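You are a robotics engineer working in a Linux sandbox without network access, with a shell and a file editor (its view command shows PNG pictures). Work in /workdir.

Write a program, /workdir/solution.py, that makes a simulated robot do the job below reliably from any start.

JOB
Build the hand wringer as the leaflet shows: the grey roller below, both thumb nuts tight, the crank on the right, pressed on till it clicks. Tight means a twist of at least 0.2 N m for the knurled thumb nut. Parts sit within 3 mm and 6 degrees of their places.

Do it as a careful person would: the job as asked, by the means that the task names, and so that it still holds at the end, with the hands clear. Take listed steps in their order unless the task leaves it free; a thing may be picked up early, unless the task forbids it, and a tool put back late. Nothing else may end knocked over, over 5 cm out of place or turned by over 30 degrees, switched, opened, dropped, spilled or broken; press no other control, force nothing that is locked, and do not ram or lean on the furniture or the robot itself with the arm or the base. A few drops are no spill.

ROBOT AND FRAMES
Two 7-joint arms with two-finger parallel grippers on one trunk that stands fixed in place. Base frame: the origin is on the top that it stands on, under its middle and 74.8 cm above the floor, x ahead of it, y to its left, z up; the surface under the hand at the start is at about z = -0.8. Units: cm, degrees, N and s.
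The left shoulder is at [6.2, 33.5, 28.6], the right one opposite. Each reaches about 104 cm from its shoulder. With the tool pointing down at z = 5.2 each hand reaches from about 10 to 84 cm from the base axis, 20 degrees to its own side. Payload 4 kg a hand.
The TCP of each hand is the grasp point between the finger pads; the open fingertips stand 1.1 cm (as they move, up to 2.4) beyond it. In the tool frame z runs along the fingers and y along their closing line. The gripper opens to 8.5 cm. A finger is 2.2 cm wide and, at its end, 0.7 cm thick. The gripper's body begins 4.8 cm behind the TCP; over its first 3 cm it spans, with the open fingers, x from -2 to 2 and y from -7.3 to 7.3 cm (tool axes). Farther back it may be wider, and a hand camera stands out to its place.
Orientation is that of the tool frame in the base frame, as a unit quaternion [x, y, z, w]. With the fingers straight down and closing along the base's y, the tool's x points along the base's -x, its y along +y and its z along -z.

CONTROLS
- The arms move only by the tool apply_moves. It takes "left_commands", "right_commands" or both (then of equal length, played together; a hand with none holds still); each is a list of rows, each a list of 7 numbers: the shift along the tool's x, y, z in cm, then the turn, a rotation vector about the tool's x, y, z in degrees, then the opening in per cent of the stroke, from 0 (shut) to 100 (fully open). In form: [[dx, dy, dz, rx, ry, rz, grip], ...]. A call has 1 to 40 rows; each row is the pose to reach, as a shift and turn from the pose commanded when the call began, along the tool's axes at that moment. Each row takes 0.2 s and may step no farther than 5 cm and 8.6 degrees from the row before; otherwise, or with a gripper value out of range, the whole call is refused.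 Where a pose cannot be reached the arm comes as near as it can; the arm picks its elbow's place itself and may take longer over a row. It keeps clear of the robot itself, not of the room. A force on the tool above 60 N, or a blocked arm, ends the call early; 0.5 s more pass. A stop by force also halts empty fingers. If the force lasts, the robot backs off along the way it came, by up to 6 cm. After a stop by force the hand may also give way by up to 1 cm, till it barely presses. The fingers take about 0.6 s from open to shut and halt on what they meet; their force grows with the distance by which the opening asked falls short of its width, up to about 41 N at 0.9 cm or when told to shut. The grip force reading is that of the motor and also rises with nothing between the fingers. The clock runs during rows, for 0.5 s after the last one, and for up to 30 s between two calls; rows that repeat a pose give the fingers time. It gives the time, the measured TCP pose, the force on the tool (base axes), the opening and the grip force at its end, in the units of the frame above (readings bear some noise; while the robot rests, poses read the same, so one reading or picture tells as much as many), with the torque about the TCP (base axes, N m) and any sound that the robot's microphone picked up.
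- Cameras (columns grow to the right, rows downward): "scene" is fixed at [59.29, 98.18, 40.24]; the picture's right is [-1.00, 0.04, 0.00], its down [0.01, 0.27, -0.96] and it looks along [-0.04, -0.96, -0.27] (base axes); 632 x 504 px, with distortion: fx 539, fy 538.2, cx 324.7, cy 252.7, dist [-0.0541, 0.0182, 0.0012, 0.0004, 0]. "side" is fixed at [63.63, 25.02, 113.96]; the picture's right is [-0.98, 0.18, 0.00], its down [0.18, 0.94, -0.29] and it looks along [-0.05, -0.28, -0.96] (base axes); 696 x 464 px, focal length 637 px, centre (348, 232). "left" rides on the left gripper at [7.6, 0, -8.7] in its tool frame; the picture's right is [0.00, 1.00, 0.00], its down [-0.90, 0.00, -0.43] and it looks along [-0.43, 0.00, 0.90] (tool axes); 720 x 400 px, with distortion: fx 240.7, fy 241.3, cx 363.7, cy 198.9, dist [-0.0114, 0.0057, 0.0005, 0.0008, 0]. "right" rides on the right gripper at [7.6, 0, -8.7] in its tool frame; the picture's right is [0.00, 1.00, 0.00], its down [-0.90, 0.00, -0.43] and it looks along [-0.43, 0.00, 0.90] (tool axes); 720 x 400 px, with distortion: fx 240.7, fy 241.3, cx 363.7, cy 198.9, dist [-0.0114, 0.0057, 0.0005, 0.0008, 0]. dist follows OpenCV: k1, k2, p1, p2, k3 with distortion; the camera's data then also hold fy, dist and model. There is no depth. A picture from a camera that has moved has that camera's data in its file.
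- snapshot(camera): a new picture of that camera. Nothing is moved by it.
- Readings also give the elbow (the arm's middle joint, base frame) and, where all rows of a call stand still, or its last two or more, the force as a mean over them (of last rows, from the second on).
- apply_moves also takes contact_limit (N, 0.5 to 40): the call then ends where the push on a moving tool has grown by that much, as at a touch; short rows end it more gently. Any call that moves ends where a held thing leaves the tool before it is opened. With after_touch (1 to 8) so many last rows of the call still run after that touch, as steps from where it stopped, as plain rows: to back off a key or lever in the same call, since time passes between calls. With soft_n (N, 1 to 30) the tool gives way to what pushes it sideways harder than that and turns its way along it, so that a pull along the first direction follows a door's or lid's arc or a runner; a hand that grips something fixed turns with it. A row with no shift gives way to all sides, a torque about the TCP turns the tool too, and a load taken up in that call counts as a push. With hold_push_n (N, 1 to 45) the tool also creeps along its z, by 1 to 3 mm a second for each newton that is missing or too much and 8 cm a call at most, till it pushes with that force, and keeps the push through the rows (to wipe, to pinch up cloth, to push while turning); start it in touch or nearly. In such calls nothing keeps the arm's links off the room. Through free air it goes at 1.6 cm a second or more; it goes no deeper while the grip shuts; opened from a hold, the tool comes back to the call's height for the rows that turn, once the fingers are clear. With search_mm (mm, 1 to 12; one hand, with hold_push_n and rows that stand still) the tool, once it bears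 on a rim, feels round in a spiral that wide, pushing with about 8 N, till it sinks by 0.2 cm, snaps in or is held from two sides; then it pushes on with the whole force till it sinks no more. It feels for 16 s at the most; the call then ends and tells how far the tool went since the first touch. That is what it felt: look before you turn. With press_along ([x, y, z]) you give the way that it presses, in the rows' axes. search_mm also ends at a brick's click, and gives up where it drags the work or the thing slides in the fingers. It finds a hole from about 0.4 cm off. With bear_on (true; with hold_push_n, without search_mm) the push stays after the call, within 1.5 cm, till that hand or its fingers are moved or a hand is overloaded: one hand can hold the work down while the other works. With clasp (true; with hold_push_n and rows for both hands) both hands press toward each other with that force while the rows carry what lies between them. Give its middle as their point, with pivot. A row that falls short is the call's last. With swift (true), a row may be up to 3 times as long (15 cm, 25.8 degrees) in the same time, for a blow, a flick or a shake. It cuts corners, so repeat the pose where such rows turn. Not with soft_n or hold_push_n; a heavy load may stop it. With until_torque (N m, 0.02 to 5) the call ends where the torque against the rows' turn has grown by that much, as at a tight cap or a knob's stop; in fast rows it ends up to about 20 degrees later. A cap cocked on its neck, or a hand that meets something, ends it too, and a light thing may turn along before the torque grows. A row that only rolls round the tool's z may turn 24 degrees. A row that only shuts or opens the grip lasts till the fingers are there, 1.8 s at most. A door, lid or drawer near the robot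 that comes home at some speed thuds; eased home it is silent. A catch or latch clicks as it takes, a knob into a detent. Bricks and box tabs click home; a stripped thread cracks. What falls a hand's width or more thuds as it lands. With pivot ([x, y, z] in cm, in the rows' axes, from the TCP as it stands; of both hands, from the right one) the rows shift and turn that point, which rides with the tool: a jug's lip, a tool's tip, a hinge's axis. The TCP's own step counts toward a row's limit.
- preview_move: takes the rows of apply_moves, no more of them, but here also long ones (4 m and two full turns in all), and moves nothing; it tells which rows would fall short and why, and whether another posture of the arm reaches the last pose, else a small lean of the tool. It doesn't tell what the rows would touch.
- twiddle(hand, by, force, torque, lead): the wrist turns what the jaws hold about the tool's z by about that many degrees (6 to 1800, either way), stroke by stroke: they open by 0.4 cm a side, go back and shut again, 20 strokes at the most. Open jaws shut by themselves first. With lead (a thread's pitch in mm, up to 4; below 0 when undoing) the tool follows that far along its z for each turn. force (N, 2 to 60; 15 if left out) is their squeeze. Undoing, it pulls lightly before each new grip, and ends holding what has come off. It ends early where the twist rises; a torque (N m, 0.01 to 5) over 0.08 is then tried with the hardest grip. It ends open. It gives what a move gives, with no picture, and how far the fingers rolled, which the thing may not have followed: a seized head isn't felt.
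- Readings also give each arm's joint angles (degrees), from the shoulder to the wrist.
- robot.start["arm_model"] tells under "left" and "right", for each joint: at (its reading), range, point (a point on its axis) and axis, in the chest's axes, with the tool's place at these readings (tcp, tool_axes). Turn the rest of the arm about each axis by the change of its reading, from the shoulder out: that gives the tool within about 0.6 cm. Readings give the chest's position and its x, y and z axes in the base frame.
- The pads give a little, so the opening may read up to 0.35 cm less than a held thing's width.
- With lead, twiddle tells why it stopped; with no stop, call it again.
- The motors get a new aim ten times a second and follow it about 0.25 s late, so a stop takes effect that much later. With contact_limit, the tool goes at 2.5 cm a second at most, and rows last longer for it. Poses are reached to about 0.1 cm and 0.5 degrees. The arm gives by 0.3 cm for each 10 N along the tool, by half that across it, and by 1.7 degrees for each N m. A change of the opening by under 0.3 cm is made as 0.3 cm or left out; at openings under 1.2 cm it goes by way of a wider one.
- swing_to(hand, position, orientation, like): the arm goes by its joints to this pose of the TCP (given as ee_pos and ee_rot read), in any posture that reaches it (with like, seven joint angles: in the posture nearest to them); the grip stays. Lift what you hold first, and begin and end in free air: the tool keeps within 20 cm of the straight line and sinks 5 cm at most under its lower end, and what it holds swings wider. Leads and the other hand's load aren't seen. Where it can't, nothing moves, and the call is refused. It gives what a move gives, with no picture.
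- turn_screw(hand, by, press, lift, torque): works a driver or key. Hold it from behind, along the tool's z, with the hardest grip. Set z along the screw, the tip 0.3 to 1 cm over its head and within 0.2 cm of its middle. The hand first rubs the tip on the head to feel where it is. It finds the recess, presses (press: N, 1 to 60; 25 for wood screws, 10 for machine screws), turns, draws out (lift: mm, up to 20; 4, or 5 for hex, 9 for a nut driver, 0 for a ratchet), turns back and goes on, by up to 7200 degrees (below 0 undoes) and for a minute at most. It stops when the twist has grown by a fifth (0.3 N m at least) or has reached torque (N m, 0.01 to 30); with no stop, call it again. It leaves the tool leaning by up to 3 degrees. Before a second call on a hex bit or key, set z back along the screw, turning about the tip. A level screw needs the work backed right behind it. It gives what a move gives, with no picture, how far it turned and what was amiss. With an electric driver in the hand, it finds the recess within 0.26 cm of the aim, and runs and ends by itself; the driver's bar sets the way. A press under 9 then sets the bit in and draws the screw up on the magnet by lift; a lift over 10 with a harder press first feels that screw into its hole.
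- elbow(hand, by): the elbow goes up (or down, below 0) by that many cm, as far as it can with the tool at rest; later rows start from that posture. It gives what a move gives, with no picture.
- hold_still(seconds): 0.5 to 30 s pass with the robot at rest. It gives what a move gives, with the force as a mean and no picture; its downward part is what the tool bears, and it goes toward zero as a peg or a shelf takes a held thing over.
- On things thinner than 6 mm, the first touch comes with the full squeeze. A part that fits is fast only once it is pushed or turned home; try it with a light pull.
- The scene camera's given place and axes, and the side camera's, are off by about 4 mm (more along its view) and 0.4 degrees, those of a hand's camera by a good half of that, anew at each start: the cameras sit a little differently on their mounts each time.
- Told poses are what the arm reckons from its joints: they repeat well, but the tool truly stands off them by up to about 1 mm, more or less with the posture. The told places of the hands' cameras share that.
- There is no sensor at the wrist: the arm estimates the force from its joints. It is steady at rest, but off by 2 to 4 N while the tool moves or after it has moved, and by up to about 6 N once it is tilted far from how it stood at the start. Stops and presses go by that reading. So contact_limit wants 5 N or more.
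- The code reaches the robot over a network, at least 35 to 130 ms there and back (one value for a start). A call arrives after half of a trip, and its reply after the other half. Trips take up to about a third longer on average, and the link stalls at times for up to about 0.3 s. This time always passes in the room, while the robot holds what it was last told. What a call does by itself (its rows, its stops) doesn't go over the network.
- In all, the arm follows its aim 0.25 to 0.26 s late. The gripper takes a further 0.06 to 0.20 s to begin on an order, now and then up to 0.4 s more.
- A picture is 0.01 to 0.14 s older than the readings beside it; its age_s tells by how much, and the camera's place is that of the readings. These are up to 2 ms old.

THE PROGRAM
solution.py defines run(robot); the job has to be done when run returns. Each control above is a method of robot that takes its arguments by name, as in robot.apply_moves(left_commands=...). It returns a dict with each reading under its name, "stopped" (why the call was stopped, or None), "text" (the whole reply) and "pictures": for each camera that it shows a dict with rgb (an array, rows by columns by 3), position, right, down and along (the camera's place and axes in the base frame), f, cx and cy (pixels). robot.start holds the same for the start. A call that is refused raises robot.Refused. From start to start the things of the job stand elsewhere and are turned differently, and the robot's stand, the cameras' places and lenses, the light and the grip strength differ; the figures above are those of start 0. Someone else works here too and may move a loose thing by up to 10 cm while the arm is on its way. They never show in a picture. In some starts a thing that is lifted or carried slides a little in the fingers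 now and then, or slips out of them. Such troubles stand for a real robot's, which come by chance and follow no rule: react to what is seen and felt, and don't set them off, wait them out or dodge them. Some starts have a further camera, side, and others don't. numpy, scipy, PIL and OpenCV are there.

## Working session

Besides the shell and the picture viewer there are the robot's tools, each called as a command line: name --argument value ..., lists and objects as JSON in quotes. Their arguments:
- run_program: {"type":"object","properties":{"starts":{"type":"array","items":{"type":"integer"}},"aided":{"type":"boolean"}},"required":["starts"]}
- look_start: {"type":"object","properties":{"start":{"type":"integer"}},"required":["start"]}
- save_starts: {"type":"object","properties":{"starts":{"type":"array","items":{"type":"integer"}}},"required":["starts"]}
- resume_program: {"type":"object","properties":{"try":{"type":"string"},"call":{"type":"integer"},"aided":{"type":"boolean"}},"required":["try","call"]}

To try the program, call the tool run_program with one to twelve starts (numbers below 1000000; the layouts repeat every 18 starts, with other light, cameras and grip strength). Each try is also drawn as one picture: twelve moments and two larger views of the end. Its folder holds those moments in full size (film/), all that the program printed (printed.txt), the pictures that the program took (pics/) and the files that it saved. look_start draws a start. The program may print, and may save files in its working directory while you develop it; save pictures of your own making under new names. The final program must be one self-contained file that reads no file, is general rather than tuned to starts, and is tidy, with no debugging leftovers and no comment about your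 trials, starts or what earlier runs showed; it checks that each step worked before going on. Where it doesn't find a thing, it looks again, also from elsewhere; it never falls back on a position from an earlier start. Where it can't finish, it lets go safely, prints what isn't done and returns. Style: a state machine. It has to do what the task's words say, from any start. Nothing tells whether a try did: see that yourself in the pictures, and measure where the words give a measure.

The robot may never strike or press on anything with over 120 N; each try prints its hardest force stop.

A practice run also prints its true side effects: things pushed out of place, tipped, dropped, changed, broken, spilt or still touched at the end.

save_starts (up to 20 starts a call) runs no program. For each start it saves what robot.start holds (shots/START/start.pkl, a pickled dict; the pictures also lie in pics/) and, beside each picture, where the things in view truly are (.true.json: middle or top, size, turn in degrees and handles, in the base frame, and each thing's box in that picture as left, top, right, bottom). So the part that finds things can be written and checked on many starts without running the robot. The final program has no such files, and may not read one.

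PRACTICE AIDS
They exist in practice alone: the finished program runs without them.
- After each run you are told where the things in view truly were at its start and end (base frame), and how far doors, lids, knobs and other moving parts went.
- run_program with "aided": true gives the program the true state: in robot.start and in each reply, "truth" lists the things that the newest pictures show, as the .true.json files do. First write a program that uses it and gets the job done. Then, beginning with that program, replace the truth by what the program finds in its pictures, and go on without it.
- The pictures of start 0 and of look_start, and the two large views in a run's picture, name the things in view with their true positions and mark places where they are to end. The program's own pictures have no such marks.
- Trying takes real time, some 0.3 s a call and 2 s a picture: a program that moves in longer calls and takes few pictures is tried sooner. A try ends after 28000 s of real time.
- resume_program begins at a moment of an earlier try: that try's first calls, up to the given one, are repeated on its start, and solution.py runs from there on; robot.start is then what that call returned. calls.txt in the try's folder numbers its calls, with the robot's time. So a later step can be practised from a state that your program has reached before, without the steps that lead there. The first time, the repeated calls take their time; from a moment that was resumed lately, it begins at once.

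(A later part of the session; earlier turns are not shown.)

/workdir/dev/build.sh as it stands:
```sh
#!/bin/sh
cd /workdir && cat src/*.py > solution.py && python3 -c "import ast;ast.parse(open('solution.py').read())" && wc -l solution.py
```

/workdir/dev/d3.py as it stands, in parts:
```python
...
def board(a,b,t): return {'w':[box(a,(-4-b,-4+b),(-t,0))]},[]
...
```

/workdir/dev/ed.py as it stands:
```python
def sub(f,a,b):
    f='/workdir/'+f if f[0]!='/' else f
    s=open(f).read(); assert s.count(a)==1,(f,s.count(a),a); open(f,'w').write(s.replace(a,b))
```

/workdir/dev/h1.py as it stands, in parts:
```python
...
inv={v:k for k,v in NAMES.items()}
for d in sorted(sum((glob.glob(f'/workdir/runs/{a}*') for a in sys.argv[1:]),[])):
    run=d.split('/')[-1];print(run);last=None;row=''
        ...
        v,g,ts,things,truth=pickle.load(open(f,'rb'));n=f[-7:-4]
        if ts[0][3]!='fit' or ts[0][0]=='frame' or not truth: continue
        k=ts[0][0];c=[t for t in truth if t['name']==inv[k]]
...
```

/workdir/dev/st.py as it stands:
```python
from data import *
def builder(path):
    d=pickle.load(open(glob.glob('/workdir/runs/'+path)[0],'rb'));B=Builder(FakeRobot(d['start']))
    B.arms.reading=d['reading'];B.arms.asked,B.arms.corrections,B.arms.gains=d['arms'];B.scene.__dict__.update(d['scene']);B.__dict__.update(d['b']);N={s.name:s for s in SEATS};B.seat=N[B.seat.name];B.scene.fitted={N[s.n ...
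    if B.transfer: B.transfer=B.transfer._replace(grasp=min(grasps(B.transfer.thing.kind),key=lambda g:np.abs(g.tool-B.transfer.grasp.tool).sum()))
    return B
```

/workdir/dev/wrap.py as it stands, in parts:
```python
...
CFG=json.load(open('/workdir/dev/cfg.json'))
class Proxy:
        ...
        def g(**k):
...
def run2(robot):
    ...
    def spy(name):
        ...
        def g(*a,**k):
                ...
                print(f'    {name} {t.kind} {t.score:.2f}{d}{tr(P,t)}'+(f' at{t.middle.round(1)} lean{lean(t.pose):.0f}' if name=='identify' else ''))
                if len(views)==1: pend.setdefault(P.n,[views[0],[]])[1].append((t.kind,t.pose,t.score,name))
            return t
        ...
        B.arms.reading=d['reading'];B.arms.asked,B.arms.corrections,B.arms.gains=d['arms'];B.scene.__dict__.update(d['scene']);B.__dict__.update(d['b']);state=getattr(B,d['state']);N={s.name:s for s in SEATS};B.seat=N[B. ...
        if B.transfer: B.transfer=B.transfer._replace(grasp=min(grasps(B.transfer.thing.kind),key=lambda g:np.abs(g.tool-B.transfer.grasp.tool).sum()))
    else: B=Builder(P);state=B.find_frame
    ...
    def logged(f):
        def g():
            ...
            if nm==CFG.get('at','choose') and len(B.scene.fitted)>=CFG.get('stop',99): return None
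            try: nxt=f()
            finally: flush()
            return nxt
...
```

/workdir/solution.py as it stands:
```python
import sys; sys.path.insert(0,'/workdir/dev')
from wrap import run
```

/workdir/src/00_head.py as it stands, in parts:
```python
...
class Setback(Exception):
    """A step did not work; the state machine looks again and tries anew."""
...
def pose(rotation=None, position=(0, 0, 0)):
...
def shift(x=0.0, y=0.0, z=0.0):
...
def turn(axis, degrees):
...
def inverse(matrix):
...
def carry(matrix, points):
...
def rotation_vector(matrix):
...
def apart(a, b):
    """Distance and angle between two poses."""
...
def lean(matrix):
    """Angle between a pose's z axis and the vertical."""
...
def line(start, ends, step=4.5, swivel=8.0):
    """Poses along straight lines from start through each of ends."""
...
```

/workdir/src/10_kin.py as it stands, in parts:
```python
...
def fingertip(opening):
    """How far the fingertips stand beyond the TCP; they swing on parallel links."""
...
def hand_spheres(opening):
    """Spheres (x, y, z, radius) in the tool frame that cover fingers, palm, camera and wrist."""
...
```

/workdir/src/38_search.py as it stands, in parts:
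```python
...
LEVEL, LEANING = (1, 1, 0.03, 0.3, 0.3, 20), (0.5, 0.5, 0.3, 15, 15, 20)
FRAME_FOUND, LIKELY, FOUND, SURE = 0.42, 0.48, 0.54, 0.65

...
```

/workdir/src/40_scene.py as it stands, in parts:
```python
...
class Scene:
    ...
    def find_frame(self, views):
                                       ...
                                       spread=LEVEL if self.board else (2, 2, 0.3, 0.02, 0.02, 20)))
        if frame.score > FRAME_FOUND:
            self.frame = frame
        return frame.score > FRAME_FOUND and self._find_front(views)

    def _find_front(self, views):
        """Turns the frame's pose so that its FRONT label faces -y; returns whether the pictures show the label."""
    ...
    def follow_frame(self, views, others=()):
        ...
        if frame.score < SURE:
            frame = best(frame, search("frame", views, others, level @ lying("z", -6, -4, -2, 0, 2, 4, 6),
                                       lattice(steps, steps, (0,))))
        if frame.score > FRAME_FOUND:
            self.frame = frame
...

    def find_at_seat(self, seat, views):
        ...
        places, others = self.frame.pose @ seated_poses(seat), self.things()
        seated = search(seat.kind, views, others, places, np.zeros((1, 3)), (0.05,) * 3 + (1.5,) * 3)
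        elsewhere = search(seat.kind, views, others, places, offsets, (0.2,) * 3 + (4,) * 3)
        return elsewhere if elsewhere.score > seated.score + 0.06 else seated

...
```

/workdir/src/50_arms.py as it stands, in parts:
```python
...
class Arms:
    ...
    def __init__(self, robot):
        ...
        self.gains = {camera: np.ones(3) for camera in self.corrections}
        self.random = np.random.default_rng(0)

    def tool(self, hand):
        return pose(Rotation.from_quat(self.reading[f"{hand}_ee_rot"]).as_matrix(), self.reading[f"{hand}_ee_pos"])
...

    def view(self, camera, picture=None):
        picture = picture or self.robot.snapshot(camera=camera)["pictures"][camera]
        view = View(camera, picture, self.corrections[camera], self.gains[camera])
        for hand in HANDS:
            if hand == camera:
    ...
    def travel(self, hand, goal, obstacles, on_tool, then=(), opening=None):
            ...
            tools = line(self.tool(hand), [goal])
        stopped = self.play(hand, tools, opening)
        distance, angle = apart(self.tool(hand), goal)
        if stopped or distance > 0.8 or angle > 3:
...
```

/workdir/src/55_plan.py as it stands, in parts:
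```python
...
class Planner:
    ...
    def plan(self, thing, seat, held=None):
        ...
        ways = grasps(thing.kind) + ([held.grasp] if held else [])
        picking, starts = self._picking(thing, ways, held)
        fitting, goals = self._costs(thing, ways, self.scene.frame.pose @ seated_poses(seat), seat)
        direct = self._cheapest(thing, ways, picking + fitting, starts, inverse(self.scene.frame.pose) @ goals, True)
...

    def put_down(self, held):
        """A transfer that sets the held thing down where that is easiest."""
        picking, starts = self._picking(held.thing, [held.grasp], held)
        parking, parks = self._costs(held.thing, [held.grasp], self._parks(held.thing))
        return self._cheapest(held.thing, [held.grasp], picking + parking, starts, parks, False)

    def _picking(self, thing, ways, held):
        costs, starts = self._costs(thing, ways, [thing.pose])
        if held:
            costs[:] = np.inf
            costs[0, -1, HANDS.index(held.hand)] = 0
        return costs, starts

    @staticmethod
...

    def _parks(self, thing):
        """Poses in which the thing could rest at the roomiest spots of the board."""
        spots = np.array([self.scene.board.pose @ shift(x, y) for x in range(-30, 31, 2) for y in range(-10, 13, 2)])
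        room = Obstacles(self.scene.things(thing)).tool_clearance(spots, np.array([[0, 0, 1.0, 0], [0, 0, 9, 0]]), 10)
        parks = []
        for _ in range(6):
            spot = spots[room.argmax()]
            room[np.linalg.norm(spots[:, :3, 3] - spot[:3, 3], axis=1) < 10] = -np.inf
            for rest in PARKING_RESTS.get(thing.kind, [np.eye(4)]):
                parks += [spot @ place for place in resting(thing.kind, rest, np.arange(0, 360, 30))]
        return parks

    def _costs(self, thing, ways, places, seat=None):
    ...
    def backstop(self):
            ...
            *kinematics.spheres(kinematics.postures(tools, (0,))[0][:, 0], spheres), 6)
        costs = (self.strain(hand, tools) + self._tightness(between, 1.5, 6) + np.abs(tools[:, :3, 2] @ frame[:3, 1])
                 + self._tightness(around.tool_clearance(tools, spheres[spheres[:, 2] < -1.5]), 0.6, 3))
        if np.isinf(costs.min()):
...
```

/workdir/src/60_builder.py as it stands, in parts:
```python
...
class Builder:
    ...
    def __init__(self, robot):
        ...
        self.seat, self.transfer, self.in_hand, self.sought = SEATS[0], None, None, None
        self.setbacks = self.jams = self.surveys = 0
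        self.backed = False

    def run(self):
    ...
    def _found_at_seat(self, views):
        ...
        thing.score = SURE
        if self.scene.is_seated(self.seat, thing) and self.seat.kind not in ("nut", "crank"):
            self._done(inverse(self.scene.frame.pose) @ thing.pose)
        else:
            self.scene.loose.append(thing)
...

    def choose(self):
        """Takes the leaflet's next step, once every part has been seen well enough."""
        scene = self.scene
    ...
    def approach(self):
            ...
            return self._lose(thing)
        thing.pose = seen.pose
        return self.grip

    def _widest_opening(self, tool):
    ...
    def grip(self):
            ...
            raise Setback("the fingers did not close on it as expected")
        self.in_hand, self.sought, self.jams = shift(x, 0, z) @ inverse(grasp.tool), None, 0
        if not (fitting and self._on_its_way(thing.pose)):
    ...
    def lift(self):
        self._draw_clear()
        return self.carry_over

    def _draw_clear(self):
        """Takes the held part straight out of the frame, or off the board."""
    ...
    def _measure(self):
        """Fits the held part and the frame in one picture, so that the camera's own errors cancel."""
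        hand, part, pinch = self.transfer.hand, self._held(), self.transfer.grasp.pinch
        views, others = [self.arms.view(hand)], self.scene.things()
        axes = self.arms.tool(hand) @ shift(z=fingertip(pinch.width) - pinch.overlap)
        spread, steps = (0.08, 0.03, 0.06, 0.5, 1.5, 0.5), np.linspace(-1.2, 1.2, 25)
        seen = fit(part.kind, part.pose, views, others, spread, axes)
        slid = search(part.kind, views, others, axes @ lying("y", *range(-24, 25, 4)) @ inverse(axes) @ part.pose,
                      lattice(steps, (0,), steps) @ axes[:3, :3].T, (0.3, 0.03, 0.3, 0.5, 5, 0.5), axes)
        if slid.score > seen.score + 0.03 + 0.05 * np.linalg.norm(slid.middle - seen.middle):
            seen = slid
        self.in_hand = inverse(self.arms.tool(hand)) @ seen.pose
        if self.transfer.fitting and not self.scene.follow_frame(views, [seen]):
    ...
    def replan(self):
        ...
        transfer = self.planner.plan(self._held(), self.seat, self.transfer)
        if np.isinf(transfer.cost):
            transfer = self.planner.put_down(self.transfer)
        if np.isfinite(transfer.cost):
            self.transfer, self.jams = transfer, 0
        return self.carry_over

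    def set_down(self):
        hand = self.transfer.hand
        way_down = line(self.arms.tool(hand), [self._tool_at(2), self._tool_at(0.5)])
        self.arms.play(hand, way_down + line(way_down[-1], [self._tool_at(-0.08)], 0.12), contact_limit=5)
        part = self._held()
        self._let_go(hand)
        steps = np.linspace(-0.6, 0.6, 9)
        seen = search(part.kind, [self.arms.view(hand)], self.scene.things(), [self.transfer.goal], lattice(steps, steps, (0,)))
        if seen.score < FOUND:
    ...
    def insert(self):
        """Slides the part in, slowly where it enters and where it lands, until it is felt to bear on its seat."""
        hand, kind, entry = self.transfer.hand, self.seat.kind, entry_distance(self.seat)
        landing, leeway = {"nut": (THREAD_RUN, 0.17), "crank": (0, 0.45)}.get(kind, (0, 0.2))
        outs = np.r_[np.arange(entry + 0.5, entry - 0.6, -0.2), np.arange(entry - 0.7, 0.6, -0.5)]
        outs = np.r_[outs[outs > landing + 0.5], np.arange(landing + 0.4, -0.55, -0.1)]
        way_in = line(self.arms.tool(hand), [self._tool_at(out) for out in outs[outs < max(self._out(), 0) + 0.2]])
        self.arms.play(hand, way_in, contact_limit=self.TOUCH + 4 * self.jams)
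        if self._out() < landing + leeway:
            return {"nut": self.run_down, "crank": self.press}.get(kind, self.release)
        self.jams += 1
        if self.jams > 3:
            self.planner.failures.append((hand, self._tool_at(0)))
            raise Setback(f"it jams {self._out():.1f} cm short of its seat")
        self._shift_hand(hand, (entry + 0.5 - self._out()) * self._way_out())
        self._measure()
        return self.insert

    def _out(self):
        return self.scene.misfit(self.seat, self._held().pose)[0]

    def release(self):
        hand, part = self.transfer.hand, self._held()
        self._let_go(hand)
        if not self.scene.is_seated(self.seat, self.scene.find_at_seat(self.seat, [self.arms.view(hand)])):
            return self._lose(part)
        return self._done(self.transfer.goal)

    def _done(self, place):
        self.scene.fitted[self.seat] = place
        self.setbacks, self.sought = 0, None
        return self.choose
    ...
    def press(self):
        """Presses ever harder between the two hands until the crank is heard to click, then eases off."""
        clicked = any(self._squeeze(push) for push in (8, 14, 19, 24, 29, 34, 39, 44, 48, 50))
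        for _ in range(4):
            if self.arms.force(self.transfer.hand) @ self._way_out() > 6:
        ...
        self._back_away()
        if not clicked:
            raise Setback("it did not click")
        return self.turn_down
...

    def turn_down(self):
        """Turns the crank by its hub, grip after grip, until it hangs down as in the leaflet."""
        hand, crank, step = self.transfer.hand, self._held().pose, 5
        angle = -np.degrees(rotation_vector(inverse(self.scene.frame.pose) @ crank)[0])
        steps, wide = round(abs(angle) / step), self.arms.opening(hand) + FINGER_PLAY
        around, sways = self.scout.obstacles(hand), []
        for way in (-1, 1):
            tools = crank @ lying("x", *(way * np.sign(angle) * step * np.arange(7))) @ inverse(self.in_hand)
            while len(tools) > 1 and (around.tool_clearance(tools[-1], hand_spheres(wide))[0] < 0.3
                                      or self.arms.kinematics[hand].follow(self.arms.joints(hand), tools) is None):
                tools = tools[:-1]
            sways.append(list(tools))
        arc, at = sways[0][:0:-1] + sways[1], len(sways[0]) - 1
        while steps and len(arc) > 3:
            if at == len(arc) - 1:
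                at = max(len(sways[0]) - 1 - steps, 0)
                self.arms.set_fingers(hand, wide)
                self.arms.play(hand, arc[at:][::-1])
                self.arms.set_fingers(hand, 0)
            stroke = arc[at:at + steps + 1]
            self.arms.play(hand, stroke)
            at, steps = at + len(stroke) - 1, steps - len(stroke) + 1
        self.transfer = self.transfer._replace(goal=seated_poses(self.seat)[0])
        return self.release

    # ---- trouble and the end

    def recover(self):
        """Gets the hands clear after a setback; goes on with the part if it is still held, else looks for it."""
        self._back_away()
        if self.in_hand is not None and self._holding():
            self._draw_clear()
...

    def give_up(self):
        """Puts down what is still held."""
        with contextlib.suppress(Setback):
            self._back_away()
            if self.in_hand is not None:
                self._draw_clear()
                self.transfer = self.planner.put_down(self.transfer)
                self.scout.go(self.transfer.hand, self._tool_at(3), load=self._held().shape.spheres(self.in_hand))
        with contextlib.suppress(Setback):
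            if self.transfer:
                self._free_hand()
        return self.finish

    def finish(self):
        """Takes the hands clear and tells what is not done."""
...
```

```bash
cd /workdir/dev && python3 - <<'EOF'
from ed import sub
A='src/50_arms.py'
sub(A,"""        self.random = np.random.default_rng(0)

""","""        self.mounts = {hand: self._camera_on_tool(hand, robot.start["pictures"][hand]) for hand in HANDS}
        self.random = np.random.default_rng(0)

""")
sub(A,"""    def view(self, camera, picture=None):
        picture = picture or self.robot.snapshot(camera=camera)["pictures"][camera]
        view = View(camera, picture, self.corrections[camera], self.gains[camera])
""","""    def _camera_on_tool(self, hand, picture):
        return carry(inverse(self.tool(hand)), picture["position"])

    def _snapshot(self, camera):
        \"\"\"A picture; a hand's camera takes it anew while its arm is still on the move.\"\"\"
        for _ in range(6):
            picture = self.robot.snapshot(camera=camera)["pictures"][camera]
            if camera not in HANDS or np.linalg.norm(self._camera_on_tool(camera, picture) - self.mounts[camera]) < 0.13:
                break
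            self.call("hold_still", seconds=0.7)
        return picture

    def view(self, camera, picture=None):
        view = View(camera, picture or self._snapshot(camera), self.corrections[camera], self.gains[camera])
""")
sub(A,"""        stopped = self.play(hand, tools, opening)
        distance""","""        stopped = self.play(hand, [*tools, goal], opening)
        distance""")

S='src/40_scene.py'
sub(S,"""        if frame.score > FRAME_FOUND:
            self.frame = frame
        return frame.score > FRAME_FOUND

""","""        if frame.score > FRAME_KEPT:
            self.frame = frame
        return frame.score > FRAME_KEPT

""")
sub(S,"""            frame = best(frame, search("frame", views, others, level @ lying("z", -6, -4, -2, 0, 2, 4, 6),
                                       lattice(steps, steps, (0,))))
""","""            moved = search("frame", views, others, level @ lying("z", -6, -4, -2, 0, 2, 4, 6), lattice(steps, steps, (0,)))
            frame = moved if moved.score > max(frame.score + 0.04, FRAME_FOUND) else frame
""")
sub('src/38_search.py',"FRAME_FOUND, LIKELY, FOUND, SURE = 0.42,","FRAME_KEPT, FRAME_FOUND, LIKELY, FOUND, SURE = 0.33, 0.42,")
sub(S,"""        seated = search(seat.kind, views, others, places, np.zeros((1, 3)), (0.05,) * 3 + (1.5,) * 3)
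        elsewhere = search(seat.kind, views, others, places, offsets, (0.2,) * 3 + (4,) * 3)
""","""        spin = 10 * (seat.kind == "crank")
        seated = search(seat.kind, views, others, places, np.zeros((1, 3)), (0.05, 0.05, 0.05, 1.5 + spin, 1.5, 1.5), places[0])
        elsewhere = search(seat.kind, views, others, places, offsets, (0.2, 0.2, 0.2, 4 + spin, 4, 4), places[0])
""")

P='src/55_plan.py'
sub(P,'''    def put_down(self, held):
        """A transfer that sets the held thing down where that is easiest."""
        picking, starts = self._picking(held.thing, [held.grasp], held)
        parking, parks = self._costs(held.thing, [held.grasp], self._parks(held.thing))
        return self._cheapest(held.thing, [held.grasp], picking + parking, starts, parks, False)

    def _picking(self, thing, ways, held):
        costs, starts = self._costs(thing, ways, [thing.pose])
        if held:
            costs[:] = np.inf
            costs[0, -1, HANDS.index(held.hand)] = 0
        return costs, starts
''','''    def laying(self, hand, load):
        """The tool pose that lays a load lowest on a roomy spot of the board, however it sits in the fingers."""
        spheres, tools, heights = np.vstack([load, hand_spheres(self.arms.opening(hand) + FINGER_PLAY)]), [], []
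        for spot, yaw, tilt in itertools.product(self._roomy_spots(), range(0, 360, 30), range(-45, 46, 5)):
            tool = turn("z", yaw) @ DOWN @ turn("y", tilt) @ shift(*-load[:, :3].mean(axis=0))
            heights.append((spheres[:, 3] - carry(tool, spheres[:, :3])[:, 2]).max())
            tools.append(spot @ shift(z=heights[-1]) @ tool)
        gaps = Obstacles(self.scene.things()).tool_clearance(tools, spheres)
        return tools[np.argmin(3 * np.array(heights) - 3 * gaps + self.strain(hand, np.array(tools)))]
''')
sub(P,"""        picking, starts = self._picking(thing, ways, held)
        fitting""","""        picking, starts = self._costs(thing, ways, [thing.pose])
        if held:
            picking[:] = np.inf
            picking[0, -1, HANDS.index(held.hand)] = 0
        fitting""")
sub(P,'''    def _parks(self, thing):
        """Poses in which the thing could rest at the roomiest spots of the board."""
        spots = np.array([self.scene.board.pose @ shift(x, y) for x in range(-30, 31, 2) for y in range(-10, 13, 2)])
        room = Obstacles(self.scene.things(thing)).tool_clearance(spots, np.array([[0, 0, 1.0, 0], [0, 0, 9, 0]]), 10)
        parks = []
        for _ in range(6):
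            spot = spots[room.argmax()]
            room[np.linalg.norm(spots[:, :3, 3] - spot[:3, 3], axis=1) < 10] = -np.inf
            for rest in PARKING_RESTS.get(thing.kind, [np.eye(4)]):
                parks += [spot @ place for place in resting(thing.kind, rest, np.arange(0, 360, 30))]
        return parks
''','''    def _roomy_spots(self, without=None):
        spots = np.array([self.scene.board.pose @ shift(x, y) for x in range(-30, 31, 2) for y in range(-10, 13, 2)])
        room = Obstacles(self.scene.things(without)).tool_clearance(spots, np.array([[0, 0, 1.0, 0], [0, 0, 9, 0]]), 10)
        for _ in range(6):
            spot = spots[room.argmax()]
            room[np.linalg.norm(spots[:, :3, 3] - spot[:3, 3], axis=1) < 10] = -np.inf
            yield spot

    def _parks(self, thing):
        """Poses in which the thing could rest at the roomiest spots of the board."""
        return [spot @ place for spot in self._roomy_spots(thing) for rest in PARKING_RESTS.get(thing.kind, [np.eye(4)])
                for place in resting(thing.kind, rest, np.arange(0, 360, 30))]
''')
sub(P,"""        costs = (self.strain(hand, tools) + self._tightness(between, 1.5, 6) + np.abs(tools[:, :3, 2] @ frame[:3, 1])
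""","""        costs = (np.maximum(self.strain(hand, tools), self.strain(hand, shift(*(-4 * frame[:3, 0])) @ tools))
                 + self._tightness(between, 1.5, 6) + np.abs(tools[:, :3, 2] @ frame[:3, 1])
""")

B='src/60_builder.py'
sub(B,"""        self.setbacks = self.jams = self.surveys = 0
        self.backed = False
""","""        self.setbacks = self.attempts = self.surveys = 0
        self.backed = self.clicked = False
""")
sub(B,"""        if self.scene.is_seated(self.seat, thing) and self.seat.kind not in ("nut", "crank"):
""","""        if self._is_home(thing):
""")
sub(B,'''    def choose(self):
''','''    def _is_home(self, thing):
        """Whether a part that is seen at its seat needs nothing more; a picture cannot tell that of a nut."""
        if thing.kind == "crank":
            return self.clicked and thing.score > LIKELY and self._on_its_way(thing.pose)
        return thing.kind != "nut" and self.scene.is_seated(self.seat, thing)

    def choose(self):
''')
sub(B,"""        thing.pose = seen.pose
        return self.grip
""","""        distance, angle = apart(seen.pose, start)
        thing.pose = seen.pose
        return self.grip if distance < 0.45 and angle < 8 else self.choose
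""")
sub(B,"self.in_hand, self.sought, self.jams = shift","self.in_hand, self.sought, self.attempts = shift")
sub(B,"""        self._draw_clear()
        return self.carry_over
""","""        self._draw_clear()
        self.clicked = False
        return self.carry_over
""")
sub(B,"""        hand, part, pinch = self.transfer.hand, self._held(), self.transfer.grasp.pinch
        views, others = [self.arms.view(hand)], self.scene.things()
        axes = self.arms.tool(hand) @ shift(z=fingertip(pinch.width) - pinch.overlap)
        spread, steps = (0.08, 0.03, 0.06, 0.5, 1.5, 0.5), np.linspace(-1.2, 1.2, 25)
        seen = fit(part.kind, part.pose, views, others, spread, axes)
        slid = search(part.kind, views, others, axes @ lying("y", *range(-24, 25, 4)) @ inverse(axes) @ part.pose,
                      lattice(steps, (0,), steps) @ axes[:3, :3].T, (0.3, 0.03, 0.3, 0.5, 5, 0.5), axes)
        if slid.score > seen.score + 0.03 + 0.05 * np.linalg.norm(slid.middle - seen.middle):
            seen = slid
""","""        hand, kind, (grasp, pinch) = self.transfer.hand, self._held().kind, self.transfer.grasp
        views, others = [self.arms.view(hand)], self.scene.things()
        axes = self.arms.tool(hand) @ shift(z=fingertip(pinch.width) - pinch.overlap)
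        near, far = np.linspace(-0.2, 0.2, 9), np.linspace(-1.2, 1.2, 25)
        seen = search(kind, views, others, [self.arms.tool(hand) @ inverse(grasp)],
                      lattice(near, near / 2, (0,)) @ axes[:3, :3].T, (0.08, 0.05, 0.06, 0.5, 1.5, 0.5), axes, slack=1)
        slid = search(kind, views, others, axes @ lying("y", *range(-24, 25, 4)) @ inverse(axes) @ seen.pose,
                      lattice(far, (0,), far) @ axes[:3, :3].T, (0.3, 0.03, 0.3, 0.5, 5, 0.5), axes)
        change = np.linalg.norm(slid.middle - seen.middle) + apart(slid.pose, seen.pose)[1] / 25
        if slid.score > seen.score + (0.1 if kind == "spring" else 0.04) * (1 + change):
            seen = slid
""")
sub(B,"""        if np.isinf(transfer.cost):
            transfer = self.planner.put_down(self.transfer)
        if np.isfinite(transfer.cost):
            self.transfer, self.jams = transfer, 0
        return self.carry_over
""","""        if np.isinf(transfer.cost):
            return self.lay_down
        self.transfer, self.attempts = transfer, 0
        return self.carry_over

    def lay_down(self):
        \"\"\"Lays the part on the board as well as it can be, held as it is.\"\"\"
        hand, load = self.transfer.hand, self._held().shape.spheres(self.in_hand)
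        tool = self.planner.laying(hand, load)
        self.scout.go(hand, shift(z=2) @ tool, load=load, then=[tool])
        self.transfer.thing.pose = tool @ self.in_hand
        self._free_hand()
        return self._lose(self.transfer.thing)
""")
sub(B,"line(way_down[-1], [self._tool_at(-0.08)], 0.12)","line(way_down[-1], [self._tool_at(-0.3)], 0.1)")
sub(B,'''        hand, kind, entry = self.transfer.hand, self.seat.kind, entry_distance(self.seat)
        landing, leeway = {"nut": (THREAD_RUN, 0.17), "crank": (0, 0.45)}.get(kind, (0, 0.2))
        outs = np.r_[np.arange(entry + 0.5, entry - 0.6, -0.2), np.arange(entry - 0.7, 0.6, -0.5)]
        outs = np.r_[outs[outs > landing + 0.5], np.arange(landing + 0.4, -0.55, -0.1)]
        way_in = line(self.arms.tool(hand), [self._tool_at(out) for out in outs[outs < max(self._out(), 0) + 0.2]])
        self.arms.play(hand, way_in, contact_limit=self.TOUCH + 4 * self.jams)
        if self._out() < landing + leeway:
            return {"nut": self.run_down, "crank": self.press}.get(kind, self.release)
        self.jams += 1
        if self.jams > 3:
            self.planner.failures.append((hand, self._tool_at(0)))
            raise Setback(f"it jams {self._out():.1f} cm short of its seat")
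        self._shift_hand(hand, (entry + 0.5 - self._out()) * self._way_out())
        self._measure()
        return self.insert
''','''        hand, kind, entry = self.transfer.hand, self.seat.kind, entry_distance(self.seat)
        outs = np.r_[np.arange(entry + 0.5, entry - 0.6, -0.15), np.arange(entry - 0.7, 0.6, -0.5)]
        outs = np.r_[outs[outs > 0.5], np.arange(0.4, -0.55, -0.1)]
        way_in = line(self.arms.tool(hand), [self._tool_at(out) for out in outs[outs < max(self._out(), 0) + 0.1]])
        self.arms.play(hand, way_in, contact_limit=self.TOUCH)
        if kind == "nut" or self._out() > 0.5:
            return self.feel
        return self.press if kind == "crank" else self.release

    def feel(self):
        """The part bears on something short of its seat: feels round for the way in; else lifts it and looks again."""
        hand, tool, out = self.transfer.hand, self.arms.tool(self.transfer.hand), self._out()
        self.attempts += 1
        if self.attempts > 3:
            self.planner.failures.append((hand, self._tool_at(0)))
            self.transfer = self.transfer._replace(grasp=Grasp(None, self.transfer.grasp.pinch._replace(fitting=False)))
            raise Setback(f"it jams {out:.1f} cm short of its seat")
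        self.arms.play(hand, [tool], hold_push_n=self.TOUCH, search_mm=4, press_along=(-self._way_out() @ tool[:3, :3]).tolist())
        if self._out() < out - 0.15 or "two sides" in self.arms.reading["text"]:
            tool, aimed = self.arms.tool(hand), self._tool_at(self._out())
            self.in_hand = shift(*((aimed - tool)[:3, 3] @ tool[:3, :3])) @ self.in_hand
            return self.run_down if self.seat.kind == "nut" else self.insert
        self._shift_hand(hand, (entry_distance(self.seat) + 0.5 - self._out()) * self._way_out())
        self._measure()
        return self.insert
''')
sub(B,"""        if not self.scene.is_seated(self.seat, self.scene.find_at_seat(self.seat, [self.arms.view(hand)])):
            return self._lose(part)
        return self._done(self.transfer.goal)
""","""        seen = self.scene.find_at_seat(self.seat, [self.arms.view(hand)])
        return self._done(seen) if self._is_home(seen) else self._lose(part)
""")
sub(B,"""    def _done(self, place):
        self.scene.fitted[self.seat] = place
""","""    def _done(self, thing):
        place = inverse(self.scene.frame.pose) @ thing.pose
        self.scene.fitted[self.seat] = min(seated_poses(self.seat), key=lambda seated: apart(seated, place)[1])
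""")
sub(B,"            self._done(inverse(self.scene.frame.pose) @ thing.pose)\n","            self._done(thing)\n")
sub(B,"""        if not self.scene.is_seated(self.seat, self.scene.find_at_seat(self.seat, [self.arms.view(hand)])):
            raise Setback("it binds before it is down")
        return self._done(self.transfer.goal)
""","""        seen = self.scene.find_at_seat(self.seat, [self.arms.view(hand)])
        if not self.scene.is_seated(self.seat, seen):
            raise Setback("it binds before it is down")
        return self._done(seen)
""")
sub(B,"""        clicked = any(self._squeeze(push) for push in (8, 14, 19, 24, 29, 34, 39, 44, 48, 50))
""","""        self.clicked, self.attempts = any(self._squeeze(push) for push in (8, 14, 19, 24, 28, 32, 36, 40, 43, 45)), 0
""")
sub(B,"        if not clicked:\n","        if not self.clicked:\n")
import re
s=open('/workdir/'+B).read()
a=s.index("    def turn_down(self):");b=s.index("    # ---- trouble and the end")
s=s[:a]+'''    def turn_down(self):
        """Turns the crank by its hub, a grip at a time, until it is seen to hang down as in the leaflet."""
        hand = self.transfer.hand
        crank = self.scene.find_at_seat(self.seat, [self.arms.view(hand)])
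        angle = -np.degrees(rotation_vector(inverse(self.scene.frame.pose) @ crank.pose)[0])
        self.attempts += 1
        if abs(angle) < 2 or crank.score < FRAME_KEPT or self.attempts > 8:
            return self.release
        self.arms.set_fingers(hand, self.arms.opening(hand) + FINGER_PLAY)
        sways = np.linspace(0, angle, int(abs(angle) / 5) + 2)
        forth = self._arc(sways)
        back = self._arc(-sways[:len(sways) - len(forth) + 1])
        self.arms.play(hand, back)
        self.arms.set_fingers(hand, 0)
        self.arms.play(hand, back[::-1] + forth)
        return self.turn_down

    def _arc(self, sways):
        """Tool poses turned about the shaft by these angles, as far as the arm gets and stays clear."""
        hand, around = self.transfer.hand, self.scout.obstacles(self.transfer.hand)
        kinematics, joints, arc = self.arms.kinematics[hand], [self.arms.joints(hand)], [self.arms.tool(hand)]
        spheres = hand_spheres(self.arms.opening(hand))
        least = min(around.clearance(*kinematics.spheres(joints, spheres))[0] - 0.1, 0.4)
        for tool in (arc[0] @ self.in_hand @ lying("x", *sways) @ inverse(self.in_hand))[1:]:
            joints = kinematics.follow(joints[0], [tool])
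            if joints is None or lean(tool) < 135 or around.clearance(*kinematics.spheres(joints, spheres))[0] < least:
                break
            arc.append(tool)
        return arc

'''+s[b:]
a=s.index("    def give_up(self):");b=s.index("    def finish(self):")
s=s[:a]+'''    def give_up(self):
        """Puts down what is still held."""
        with contextlib.suppress(Setback):
            self._back_away()
            if self.in_hand is not None:
                self._draw_clear()
                self.lay_down()
        with contextlib.suppress(Setback):
            if self.transfer:
                self._free_hand()
        return self.finish

'''+s[b:]
open('/workdir/'+B,'w').write(s)
sub('dev/wrap.py',"""            try: nxt=f()
""","""            if nm=='insert' and B.attempts==0 and CFG.get('perturb'):
                a=np.random.uniform(0,7);d=CFG['perturb']*np.roll([np.cos(a),np.sin(a),0],B.seat.kind=='crank');print('    perturb',d);B.in_hand=shift(*(B.scene.frame.pose[:3,:3]@d@B.arms.tool(B.transfer.hand)[:3,:3]))@B.in_hand
            try: nxt=f()
""")
sub('dev/wrap.py',"""                if len(views)==1: pend""","""                if name=='search' and k.get('slack')==1: name2='held'
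                else: name2=name
                if len(views)==1: pend""")
sub('dev/wrap.py',"append((t.kind,t.pose,t.score,name))","append((t.kind,t.pose,t.score,name2))")
sub('dev/wrap.py',"if B.transfer: B.transfer=B.transfer._replace(grasp=min(grasps(B.transfer.thing.kind),key=lambda g:np.abs(g.tool-B.transfer.grasp.tool).sum()))","pass")
sub('dev/st.py',"if B.transfer: B.transfer=B.transfer._replace(grasp=min(grasps(B.transfer.thing.kind),key=lambda g:np.abs(g.tool-B.transfer.grasp.tool).sum()))","pass")
sub('dev/h1.py',"if ts[0][3]!='fit' or ts[0][0]=='frame' or not truth","if ts[0][3]!='held' or not truth")
EOF
grep -n "jams" ../src/*.py; echo '{"save":["choose","recover","insert","inspect","replan","turn_down"],"perturb":0.3}' > cfg.json; python3 -c "import core"; grep -A12 "give_up" ../runs/031_start0/log.txt | cut -c1-250
```

```text
../src/60_builder.py:334:            raise Setback(f"it jams {out:.1f} cm short of its seat")
  [203] give_up t=434 cpu=81 [6.21 0.6  0.46]
  [206] finish t=439 cpu=81 
Not done: right spring, top bar, left thumb nut, right thumb nut, crank
```

```bash
cd /workdir && tail -12 runs/031_start0/calls.txt | cut -c1-300; tail -c 600 runs/031_start0/printed.txt
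```

```text
197 413.5 s apply_moves
198 416.9 s apply_moves
199 420.2 s apply_moves
200 423.6 s apply_moves
201 426.9 s apply_moves
202 430.3 s apply_moves
203 433.7 s apply_moves
204 437.1 s apply_moves
205 437.9 s apply_moves
206 439.3 s apply_moves
207 440.2 s apply_moves
208 448.1 s apply_moves
 there is no clear way for the right arm
right spring: there is no clear way for the right arm
right spring: there is no clear way for the right arm
right spring: there is no clear way for the right arm
right spring: there is no clear way for the right arm
right spring: there is no clear way for the right arm
right spring: there is no clear way for the right arm
right spring: there is no clear way for the right arm
right spring: there is no clear way for the right arm
right spring: there is no clear way for the right arm
Not done: right spring, top bar, left thumb nut, right thumb nut, crank
```

```bash
cd /workdir && tail -8 runs/031_start0/log.txt | cut -c1-200; ls runs/031_start0/film; grep -n "_free_hand" -A8 src/60_builder.py | sed -n 1,60p | grep -n "def _free" -A8; ls -la --time-style=full-iso src/60_builder.py runs/031_start0/log.txt runs/031_start4/log.txt
```

```text
right spring: there is no clear way for the right arm
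  [202] recover t=430 cpu=79 [6.21 0.6  0.46]
  [203] replan t=434 cpu=79 [6.21 0.6  0.46]
  [203] carry_over t=434 cpu=81 
right spring: there is no clear way for the right arm
  [203] give_up t=434 cpu=81 [6.21 0.6  0.46]
  [206] finish t=439 cpu=81 
Not done: right spring, top bar, left thumb nut, right thumb nut, crank
00_0s.png
01_20s.png
02_76s.png
03_97s.png
04_123s.png
05_144s.png
06_187s.png
07_220s.png
08_261s.png
09_310s.png
10_387s.png
11_448s.png
14:483:    def _free_hand(self):
15-484-        """Lowers whatever is between the fingers until it bears on something, and lets go."""
16-485-        hand = self.transfer.hand
17-486-        if self.arms.asked[hand] == 0 and self.arms.opening(hand) > 0.2:
18-487-            self._shift_hand(hand, -self.arms.tool(hand)[2, 3] * UP, contact_limit=5)
19-488-        self._let_go(hand)
20-489-
21-490-    def give_up(self):
22-491-        """Puts down what is still held."""
-rw-r--r-- 1 agent agent 24264 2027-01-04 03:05:05.577086039 +0000 runs/031_start0/log.txt
-rw-r--r-- 1 agent agent 34166 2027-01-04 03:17:31.594421932 +0000 runs/031_start4/log.txt
-rw-r--r-- 1 agent agent 25200 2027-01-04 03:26:21.544470215 +0000 src/60_builder.py
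```

View /workdir/runs/031_start0/film.png

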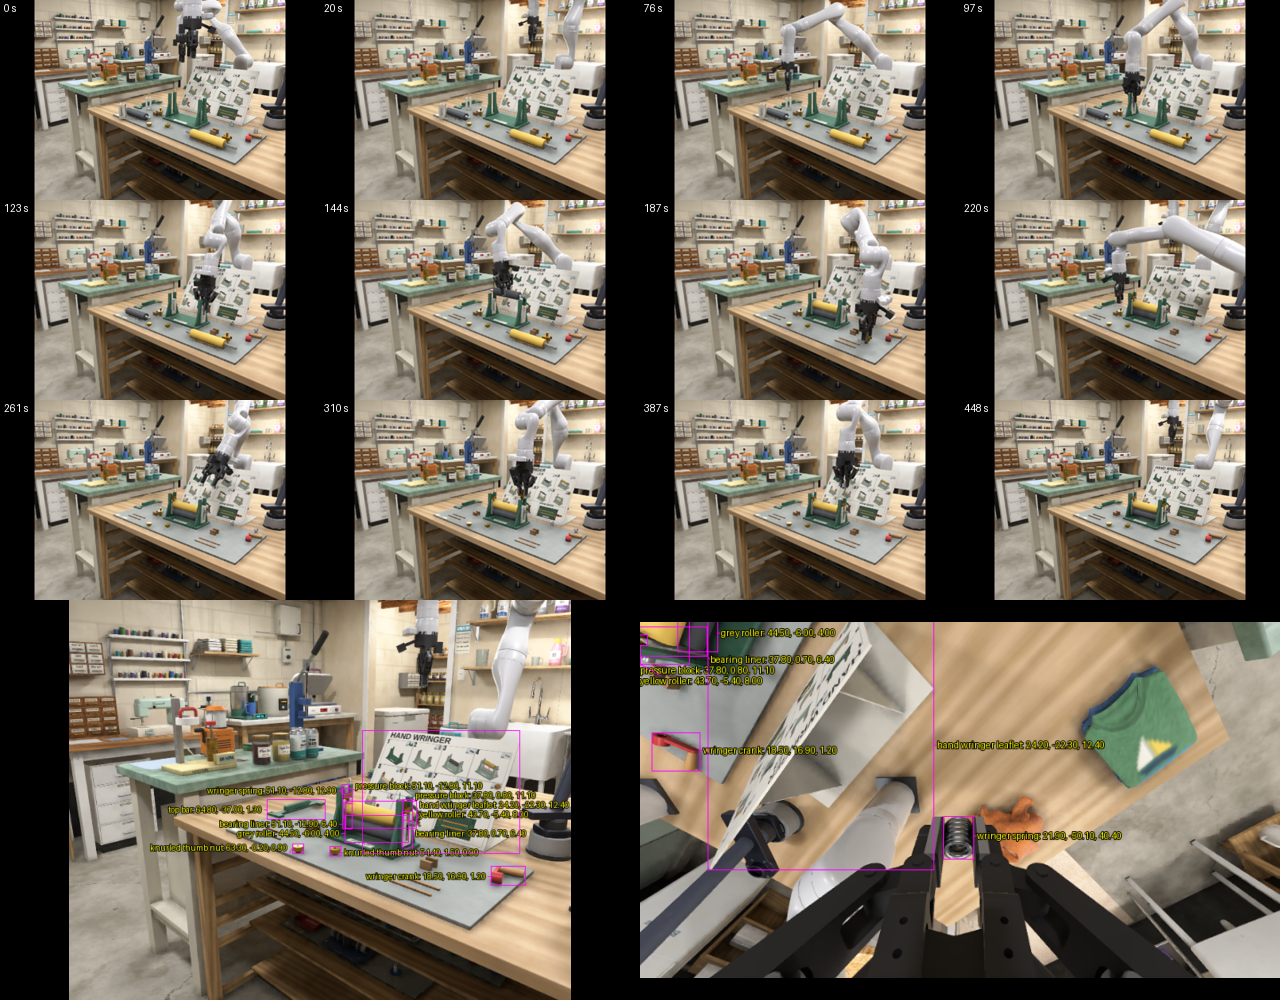

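run_program --starts '[2]' --aided true

```text
start 2: the program ran to its end; ended at 763 s after 279 calls; force stops 0; side effects: none; picture: runs/032_start2/film.png
truly, at the start (base frame, cm): bearing liner middle [48.9, -25.8, 4.7], turned 158.0 degrees; pressure block middle [32.5, -27.5, 3.1], turned 129.0 degrees; wringer spring middle [71.5, 23.8, 1.7], turned -21.0 degrees; bearing liner middle [56.7, -18.8, 4.7], turned -30.0 degrees; pressure block middle [67.3, 5.5, 3.1], turned -39.0 degrees; wringer spring middle [56.5, 14.6, 1.7], turned -158.0 degrees; grey roller middle [39.7, -27.4, 2.6], turned -47.0 degrees; yellow roller middle [73.5, 3.9, 2.6], turned -47.0 degrees; top bar middle [18.2, -26.9, 1.5], turned 142.0 degrees; knurled thumb nut middle [54.7, -14.9, 1.5], turned -47.0 degrees; knurled thumb nut middle [61.3, -5.4, 1.5], turned -78.0 degrees; wringer crank middle [74.6, 16.8, 1.7], turned 21.0 degrees; wringer frame middle [47.8, -1.5, 8.5], turned 43.0 degrees; wringer board middle [50.5, -4.4, 1.2], turned 43.0 degrees; hand wringer leaflet middle [27.9, 17.5, 13.0], turned 47.0 degrees
truly, at the end (base frame, cm): bearing liner middle [40.9, -8.2, 6.9], turned -136.0 degrees; pressure block middle [40.9, -8.2, 11.7], turned 44.0 degrees; wringer spring middle [54.7, 4.9, 13.4], turned -77.0 degrees; bearing liner middle [54.6, 5.0, 6.9], turned 44.0 degrees; pressure block middle [54.6, 5.0, 11.7], turned 44.0 degrees; wringer spring middle [41.0, -8.3, 13.4], turned 126.0 degrees; grey roller middle [47.9, -1.6, 4.6], turned 134.0 degrees; yellow roller middle [48.4, -1.0, 8.6], turned -46.0 degrees; top bar middle [47.8, -1.5, 15.9], turned -136.0 degrees; knurled thumb nut middle [39.6, -6.7, 16.3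], turned 70.0 degrees; knurled thumb nut middle [56.0, 3.6, 16.3], turned -60.0 degrees; wringer crank middle [56.8, 9.0, 6.3], turned 134.0 degrees; jar sealer head middle [-5.1, -60.1, 28.4], slid to 0.02 (shut 0.0, open 3.6); jar sealer pump middle [-15.0, -53.6, 25.3], slid to -0.0 (shut 0.0, open 4.0); jar sealer middle [-8.8, -57.4, 22.7], turned 133.0 degrees
truly, parts that move: jar sealer head slides from 0 (shut) to 36 (open) mm: 0.2 at the start, 0.2 to 0.2 on the way, 0.2 at the end; jar sealer pump slides from 0 (shut) to 40 (open) mm: -0 at the start, -0 to -0 on the way, -0 at the end
The wringer is built.
```

```bash
cd /workdir; python3 dev/sum.py 32; grep -A1 -B1 "search_mm" runs/032_start2/log.txt | grep -v "^--" | sed "s/apply_moves.*press_along[^}]*}//; s/M\[[^]]*\]//" | cut -c1-420; awk '/turn_down/{c++} c>=1' runs/032_start2/log.txt | cut -c1-120
```

```text
032_start2 L2 t=752 cpu=38 |lLin feel@28 |rLin |gRol feel@56 |yRol feel@71 |lpBlo |rpBlo feel@100 |lSpr |rSpr |tBar feel@143 feel@145 |ltNut feel@162 |rtNut feel@192 |Cra feel@221 <snap@229> [The wringer is built.]
  [28] feel t=76 cpu=20 [11.62  0.16  0.5 ]
      #29  F[-0.5, 2.5, 0.4]  o2.28 p[40.68, -8.02, 14.9] the right tool went since the first touch: [-0.28, 0.01, -7.97]
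  [29] insert t=87 cpu=20 [3.59 0.14 0.95]
  [56] feel t=149 cpu=22 [6.81 0.02 0.4 ]
      #57  F[0.8, 0.4, -1.9]  o4.0 p[48.83, -0.16, 5.97] the right tool went since the first touch: [-0.13, -0.03, -6.62] | stopped in row 1 (right hand): it sank and bears again, or is held from two sides; the commanded pose is now the measured one
  [57] insert t=155 cpu=22 [0.15 0.01 0.48]
  [71] feel t=179 cpu=24 [2.35 0.04 0.4 ]
      #72  F[0.3, 13.7, 1.2]  o4.0 p[48.99, -0.38, 9.83] the right tool went since the first touch: [0.17, 0.07, -0.31]
  [72] insert t=199 cpu=24 [-0.04  0.04  1.96]
  [100] feel t=253 cpu=26 [3.17 0.21 0.19]
      #101  F[-0.9, -1.1, 0.5]  o2.28 p[54.69, 4.76, 13.52] the left tool went since the first touch: [0.01, 0.17, -3.23] | stopped in row 1 (left hand): it sank and bears again, or is held from two sides; the commanded pose is now the measured one
  [101] insert t=258 cpu=26 [-0.05  0.06  0.92]
  [143] feel t=342 cpu=31 [1.7  0.01 0.47]
      #144  F[0.5, -0.2, -2.1]  o1.6 p[49.9, 0.53, 18.81] the left tool went since the first touch: [0.27, 0.42, -1.01] | stopped in row 1 (left hand): it sank and bears again, or is held from two sides; the commanded pose is now the measured one
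  [144] insert t=347 cpu=31 [1.01 0.21 3.59]
  [145] feel t=349 cpu=31 [0.86 0.05 0.67]
      #146  F[-0.1, -1.9, -1.5]  o1.6 p[49.81, 0.36, 18.18] the left tool went since the first touch: [-0.15, -0.08, -0.64] | stopped in row 1 (left hand): it sank and bears again, or is held from two sides; the commanded pose is now the measured one
  [146] insert t=352 cpu=31 [-0.02  0.12  1.93]
  [162] feel t=382 cpu=32 [0.83 0.09 0.3 ]
      #163  F[0.7, 1.1, 0.8]  o2.52 p[39.5, -6.78, 18.99] the right tool went since the first touch: [-0.15, -0.33, -0.21] | stopped in row 1 (right hand): it sank and bears again, or is held from two sides; the commanded pose is now the measured one
  [163] run_down t=392 cpu=32 [0.63 0.03 0.52]
  [192] feel t=525 cpu=34 [0.89 0.08 0.36]
      #193  F[-5.6, 2.8, 8.4]  o2.52 p[55.94, 3.55, 18.94] the left tool went since the first touch: [-0.31, 0.45, -0.28]
  [193] run_down t=542 cpu=34 [0.62 0.02 0.31]
  [221] feel t=688 cpu=35 [1.5  0.02 0.78]
      #222  F[1.7, -0.1, 0.4]  o2.39 p[56.93, 7.92, 10.47] the left tool went since the first touch: [-1.06, -0.8, -0.14] | stopped in row 1 (left hand): it sank and bears again, or is held from two sides; the commanded pose is now the measured one
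  [222] insert t=692 cpu=35 [0.16 0.04 0.94]
  [233] turn_down t=708 cpu=35 [-0.2   0.02  0.61]
    search crank 0.57 err[ 0.12 -0.1   0.16] tilt77/90 yaw-0.9
    search crank 0.64 err[ 0.06 -0.09  0.11] tilt77/90 yaw-1.8
  [238] turn_down t=715 cpu=35 [-0.2   0.14  0.64]
    search crank 0.61 err[-0.03 -0.    0.12] tilt43/90 yaw-1.1
    search crank 0.64 err[-0.06 -0.03  0.05] tilt43/90 yaw-1.8
  [243] turn_down t=720 cpu=36 [-0.2   0.12  0.79]
    search crank 0.55 err[-0.02 -0.03  0.19] tilt41/90 yaw-0.6
    search crank 0.61 err[-0.08 -0.05  0.11] tilt40/90 yaw-1.2
  [248] turn_down t=724 cpu=36 [-0.23  0.05  0.66]
    search crank 0.45 err[ 1.98 -2.09  4.55] tilt151/90 yaw1.1
    search crank 0.63 err[-0.02 -0.01  0.08] tilt35/90 yaw-1.1
  [253] turn_down t=729 cpu=36 [-0.22  0.08  0.88]
    search crank 0.57 err[ 0.06 -0.03  0.16] tilt33/90 yaw0.6
    search crank 0.65 err[-0.01  0.02  0.06] tilt30/90 yaw-1.2
  [258] turn_down t=734 cpu=37 [-0.23  0.09  0.72]
    search crank 0.58 err[ 0.   -0.06  0.11] tilt32/90 yaw0.1
    search crank 0.68 err[-0.03  0.01  0.03] tilt29/90 yaw-1.6
  [263] turn_down t=739 cpu=37 [-0.24  0.09  0.82]
    search crank 0.58 err[-0.02 -0.08  0.12] tilt32/90 yaw0.2
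    search crank 0.64 err[-0.09 -0.09  0.03] tilt30/90 yaw-1.1
  [268] turn_down t=744 cpu=37 [-0.23  0.1   0.85]
    search crank 0.58 err[-0.01 -0.09  0.11] tilt32/90 yaw0.0
    search crank 0.64 err[-0.07 -0.09  0.02] tilt30/90 yaw-1.1
  [273] turn_down t=748 cpu=38 [-0.24  0.1   0.9 ]
    search crank 0.58 err[-0.01 -0.09  0.11] tilt32/90 yaw0.1
    search crank 0.67 err[-0.08 -0.04  0.01] tilt29/90 yaw-1.7
  [274] release t=748 cpu=38 [-0.24  0.1   0.9 ]
    search crank 0.73 err[ 0.06 -0.09  0.06] tilt32/90 yaw-0.6
    search crank 0.80 err[0.03 0.01 0.08] tilt29/90 yaw-1.2
  [277] choose t=752 cpu=38 
  [277] finish t=752 cpu=38 
The wringer is built.
```

```bash
cd /workdir/dev && cat > t.py <<'EOF'
from st import *
for n in (233,238,243,248,258):
    B=builder(f'032_start2/st{n}_turn_down.pkl');h=B.transfer.hand;T=B.arms.tool(h);K=B.arms.kinematics[h];ob=B.scout.obstacles(h);S=hand_spheres(3.2)
    a=-np.degrees(rotation_vector(inverse(B.scene.frame.pose)@T@B.in_hand)[0])
    print(n,B.arms.joints(h),lean(T),B.arms.opening(h),a,(inverse(B.scene.frame.pose)@T)[:3,3],B.arms.force(h))
    B.arms.reading[h+'_opening']=3.2
    print('  arcs',[len(B._arc(w*np.arange(0,60,5))) for w in(1,-1)],ob.tool_clearance(T@B.in_hand@lying('x',*range(-30,31,10))@inverse(B.in_hand),S))
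EOF
python3 t.py; sed -n 234,250p ../runs/032_start2/calls.txt | tr '\n' ';'
```

```text
233 [ 55.3  46.9  52.7  96.8 -58.9  50.5 -22. ] 164.5837791363661 2.39 -75.02696306012497 [12.95  0.76  9.84] [ 3.4  2.6 -0.4]
  arcs [2, 6] [ 0.51  0.24  0.25  0.25 -0.02 -0.32 -0.44]
238 [  46.    45.    44.4  124.6 -120.7   53.1   45.2] 135.32897380348132 2.37 -45.731421991070725 [12.96  1.59  9.39] [2.1 3.9 1. ]
  arcs [1, 1] [-4.42 -4.1   0.73  0.44  0.26  0.27  0.29]
243 [  46.1   44.8   44.3  124.5 -120.3   52.4   44.8] 135.63860234670216 2.37 -46.03840938143005 [12.95  1.62  9.37] [3.1 1.9 0.4]
  arcs [1, 1] [-4.35 -4.    0.72  0.44  0.27  0.28  0.3 ]
248 [  46.1   45.    44.3  124.6 -120.6   52.7   45.3] 135.56407712059294 2.37 -45.969494002866604 [12.93  1.61  9.31] [ 3.4  1.3 -1.5]
  arcs [1, 1] [-4.39 -4.05  0.67  0.43  0.23  0.24  0.25]
258 [  45.9   44.9   44.2  124.6 -120.5   52.8   45.2] 135.48298148064774 2.37 -45.885861037852564 [12.92  1.63  9.34] [ 3.1  1.7 -0.2]
  arcs [1, 1] [-4.42 -4.09  0.68  0.43  0.22  0.24  0.25]
234 708.2 s snapshot;235 710.4 s apply_moves;236 711.5 s apply_moves;237 712.7 s apply_moves;238 715.2 s apply_moves;239 715.4 s snapshot;240 717.1 s apply_moves;241 717.9 s apply_moves;242 718.9 s apply_moves;243 719.9 s apply_moves;244 720.1 s snapshot;245 721.4 s apply_moves;246 722.2 s apply_moves;247 723.4 s apply_moves;248 724.4 s apply_moves;249 724.6 s snapshot;250 726.3 s apply_moves;
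```

```bash
cd /workdir/dev && python3 - <<'EOF'
from ed import sub
B='src/60_builder.py'
sub(B,"[0] - 0.1, 0.4)","[0] - 0.05, 0.15)")
sub(B,"""        self.arms.set_fingers(hand, self.arms.opening(hand) + FINGER_PLAY)
        sways =""","""        tool, slid = self.arms.tool(hand), -self._out() * self._way_out()
        self.arms.play(hand, [tool, tool, tool, shift(*slid) @ tool], self.arms.opening(hand) + FINGER_PLAY)
        sways =""")
EOF
echo '{"save":["choose","recover","insert","inspect","replan","turn_down"]}' > cfg.json; sh build.sh
```

```text
2047 solution.py
```

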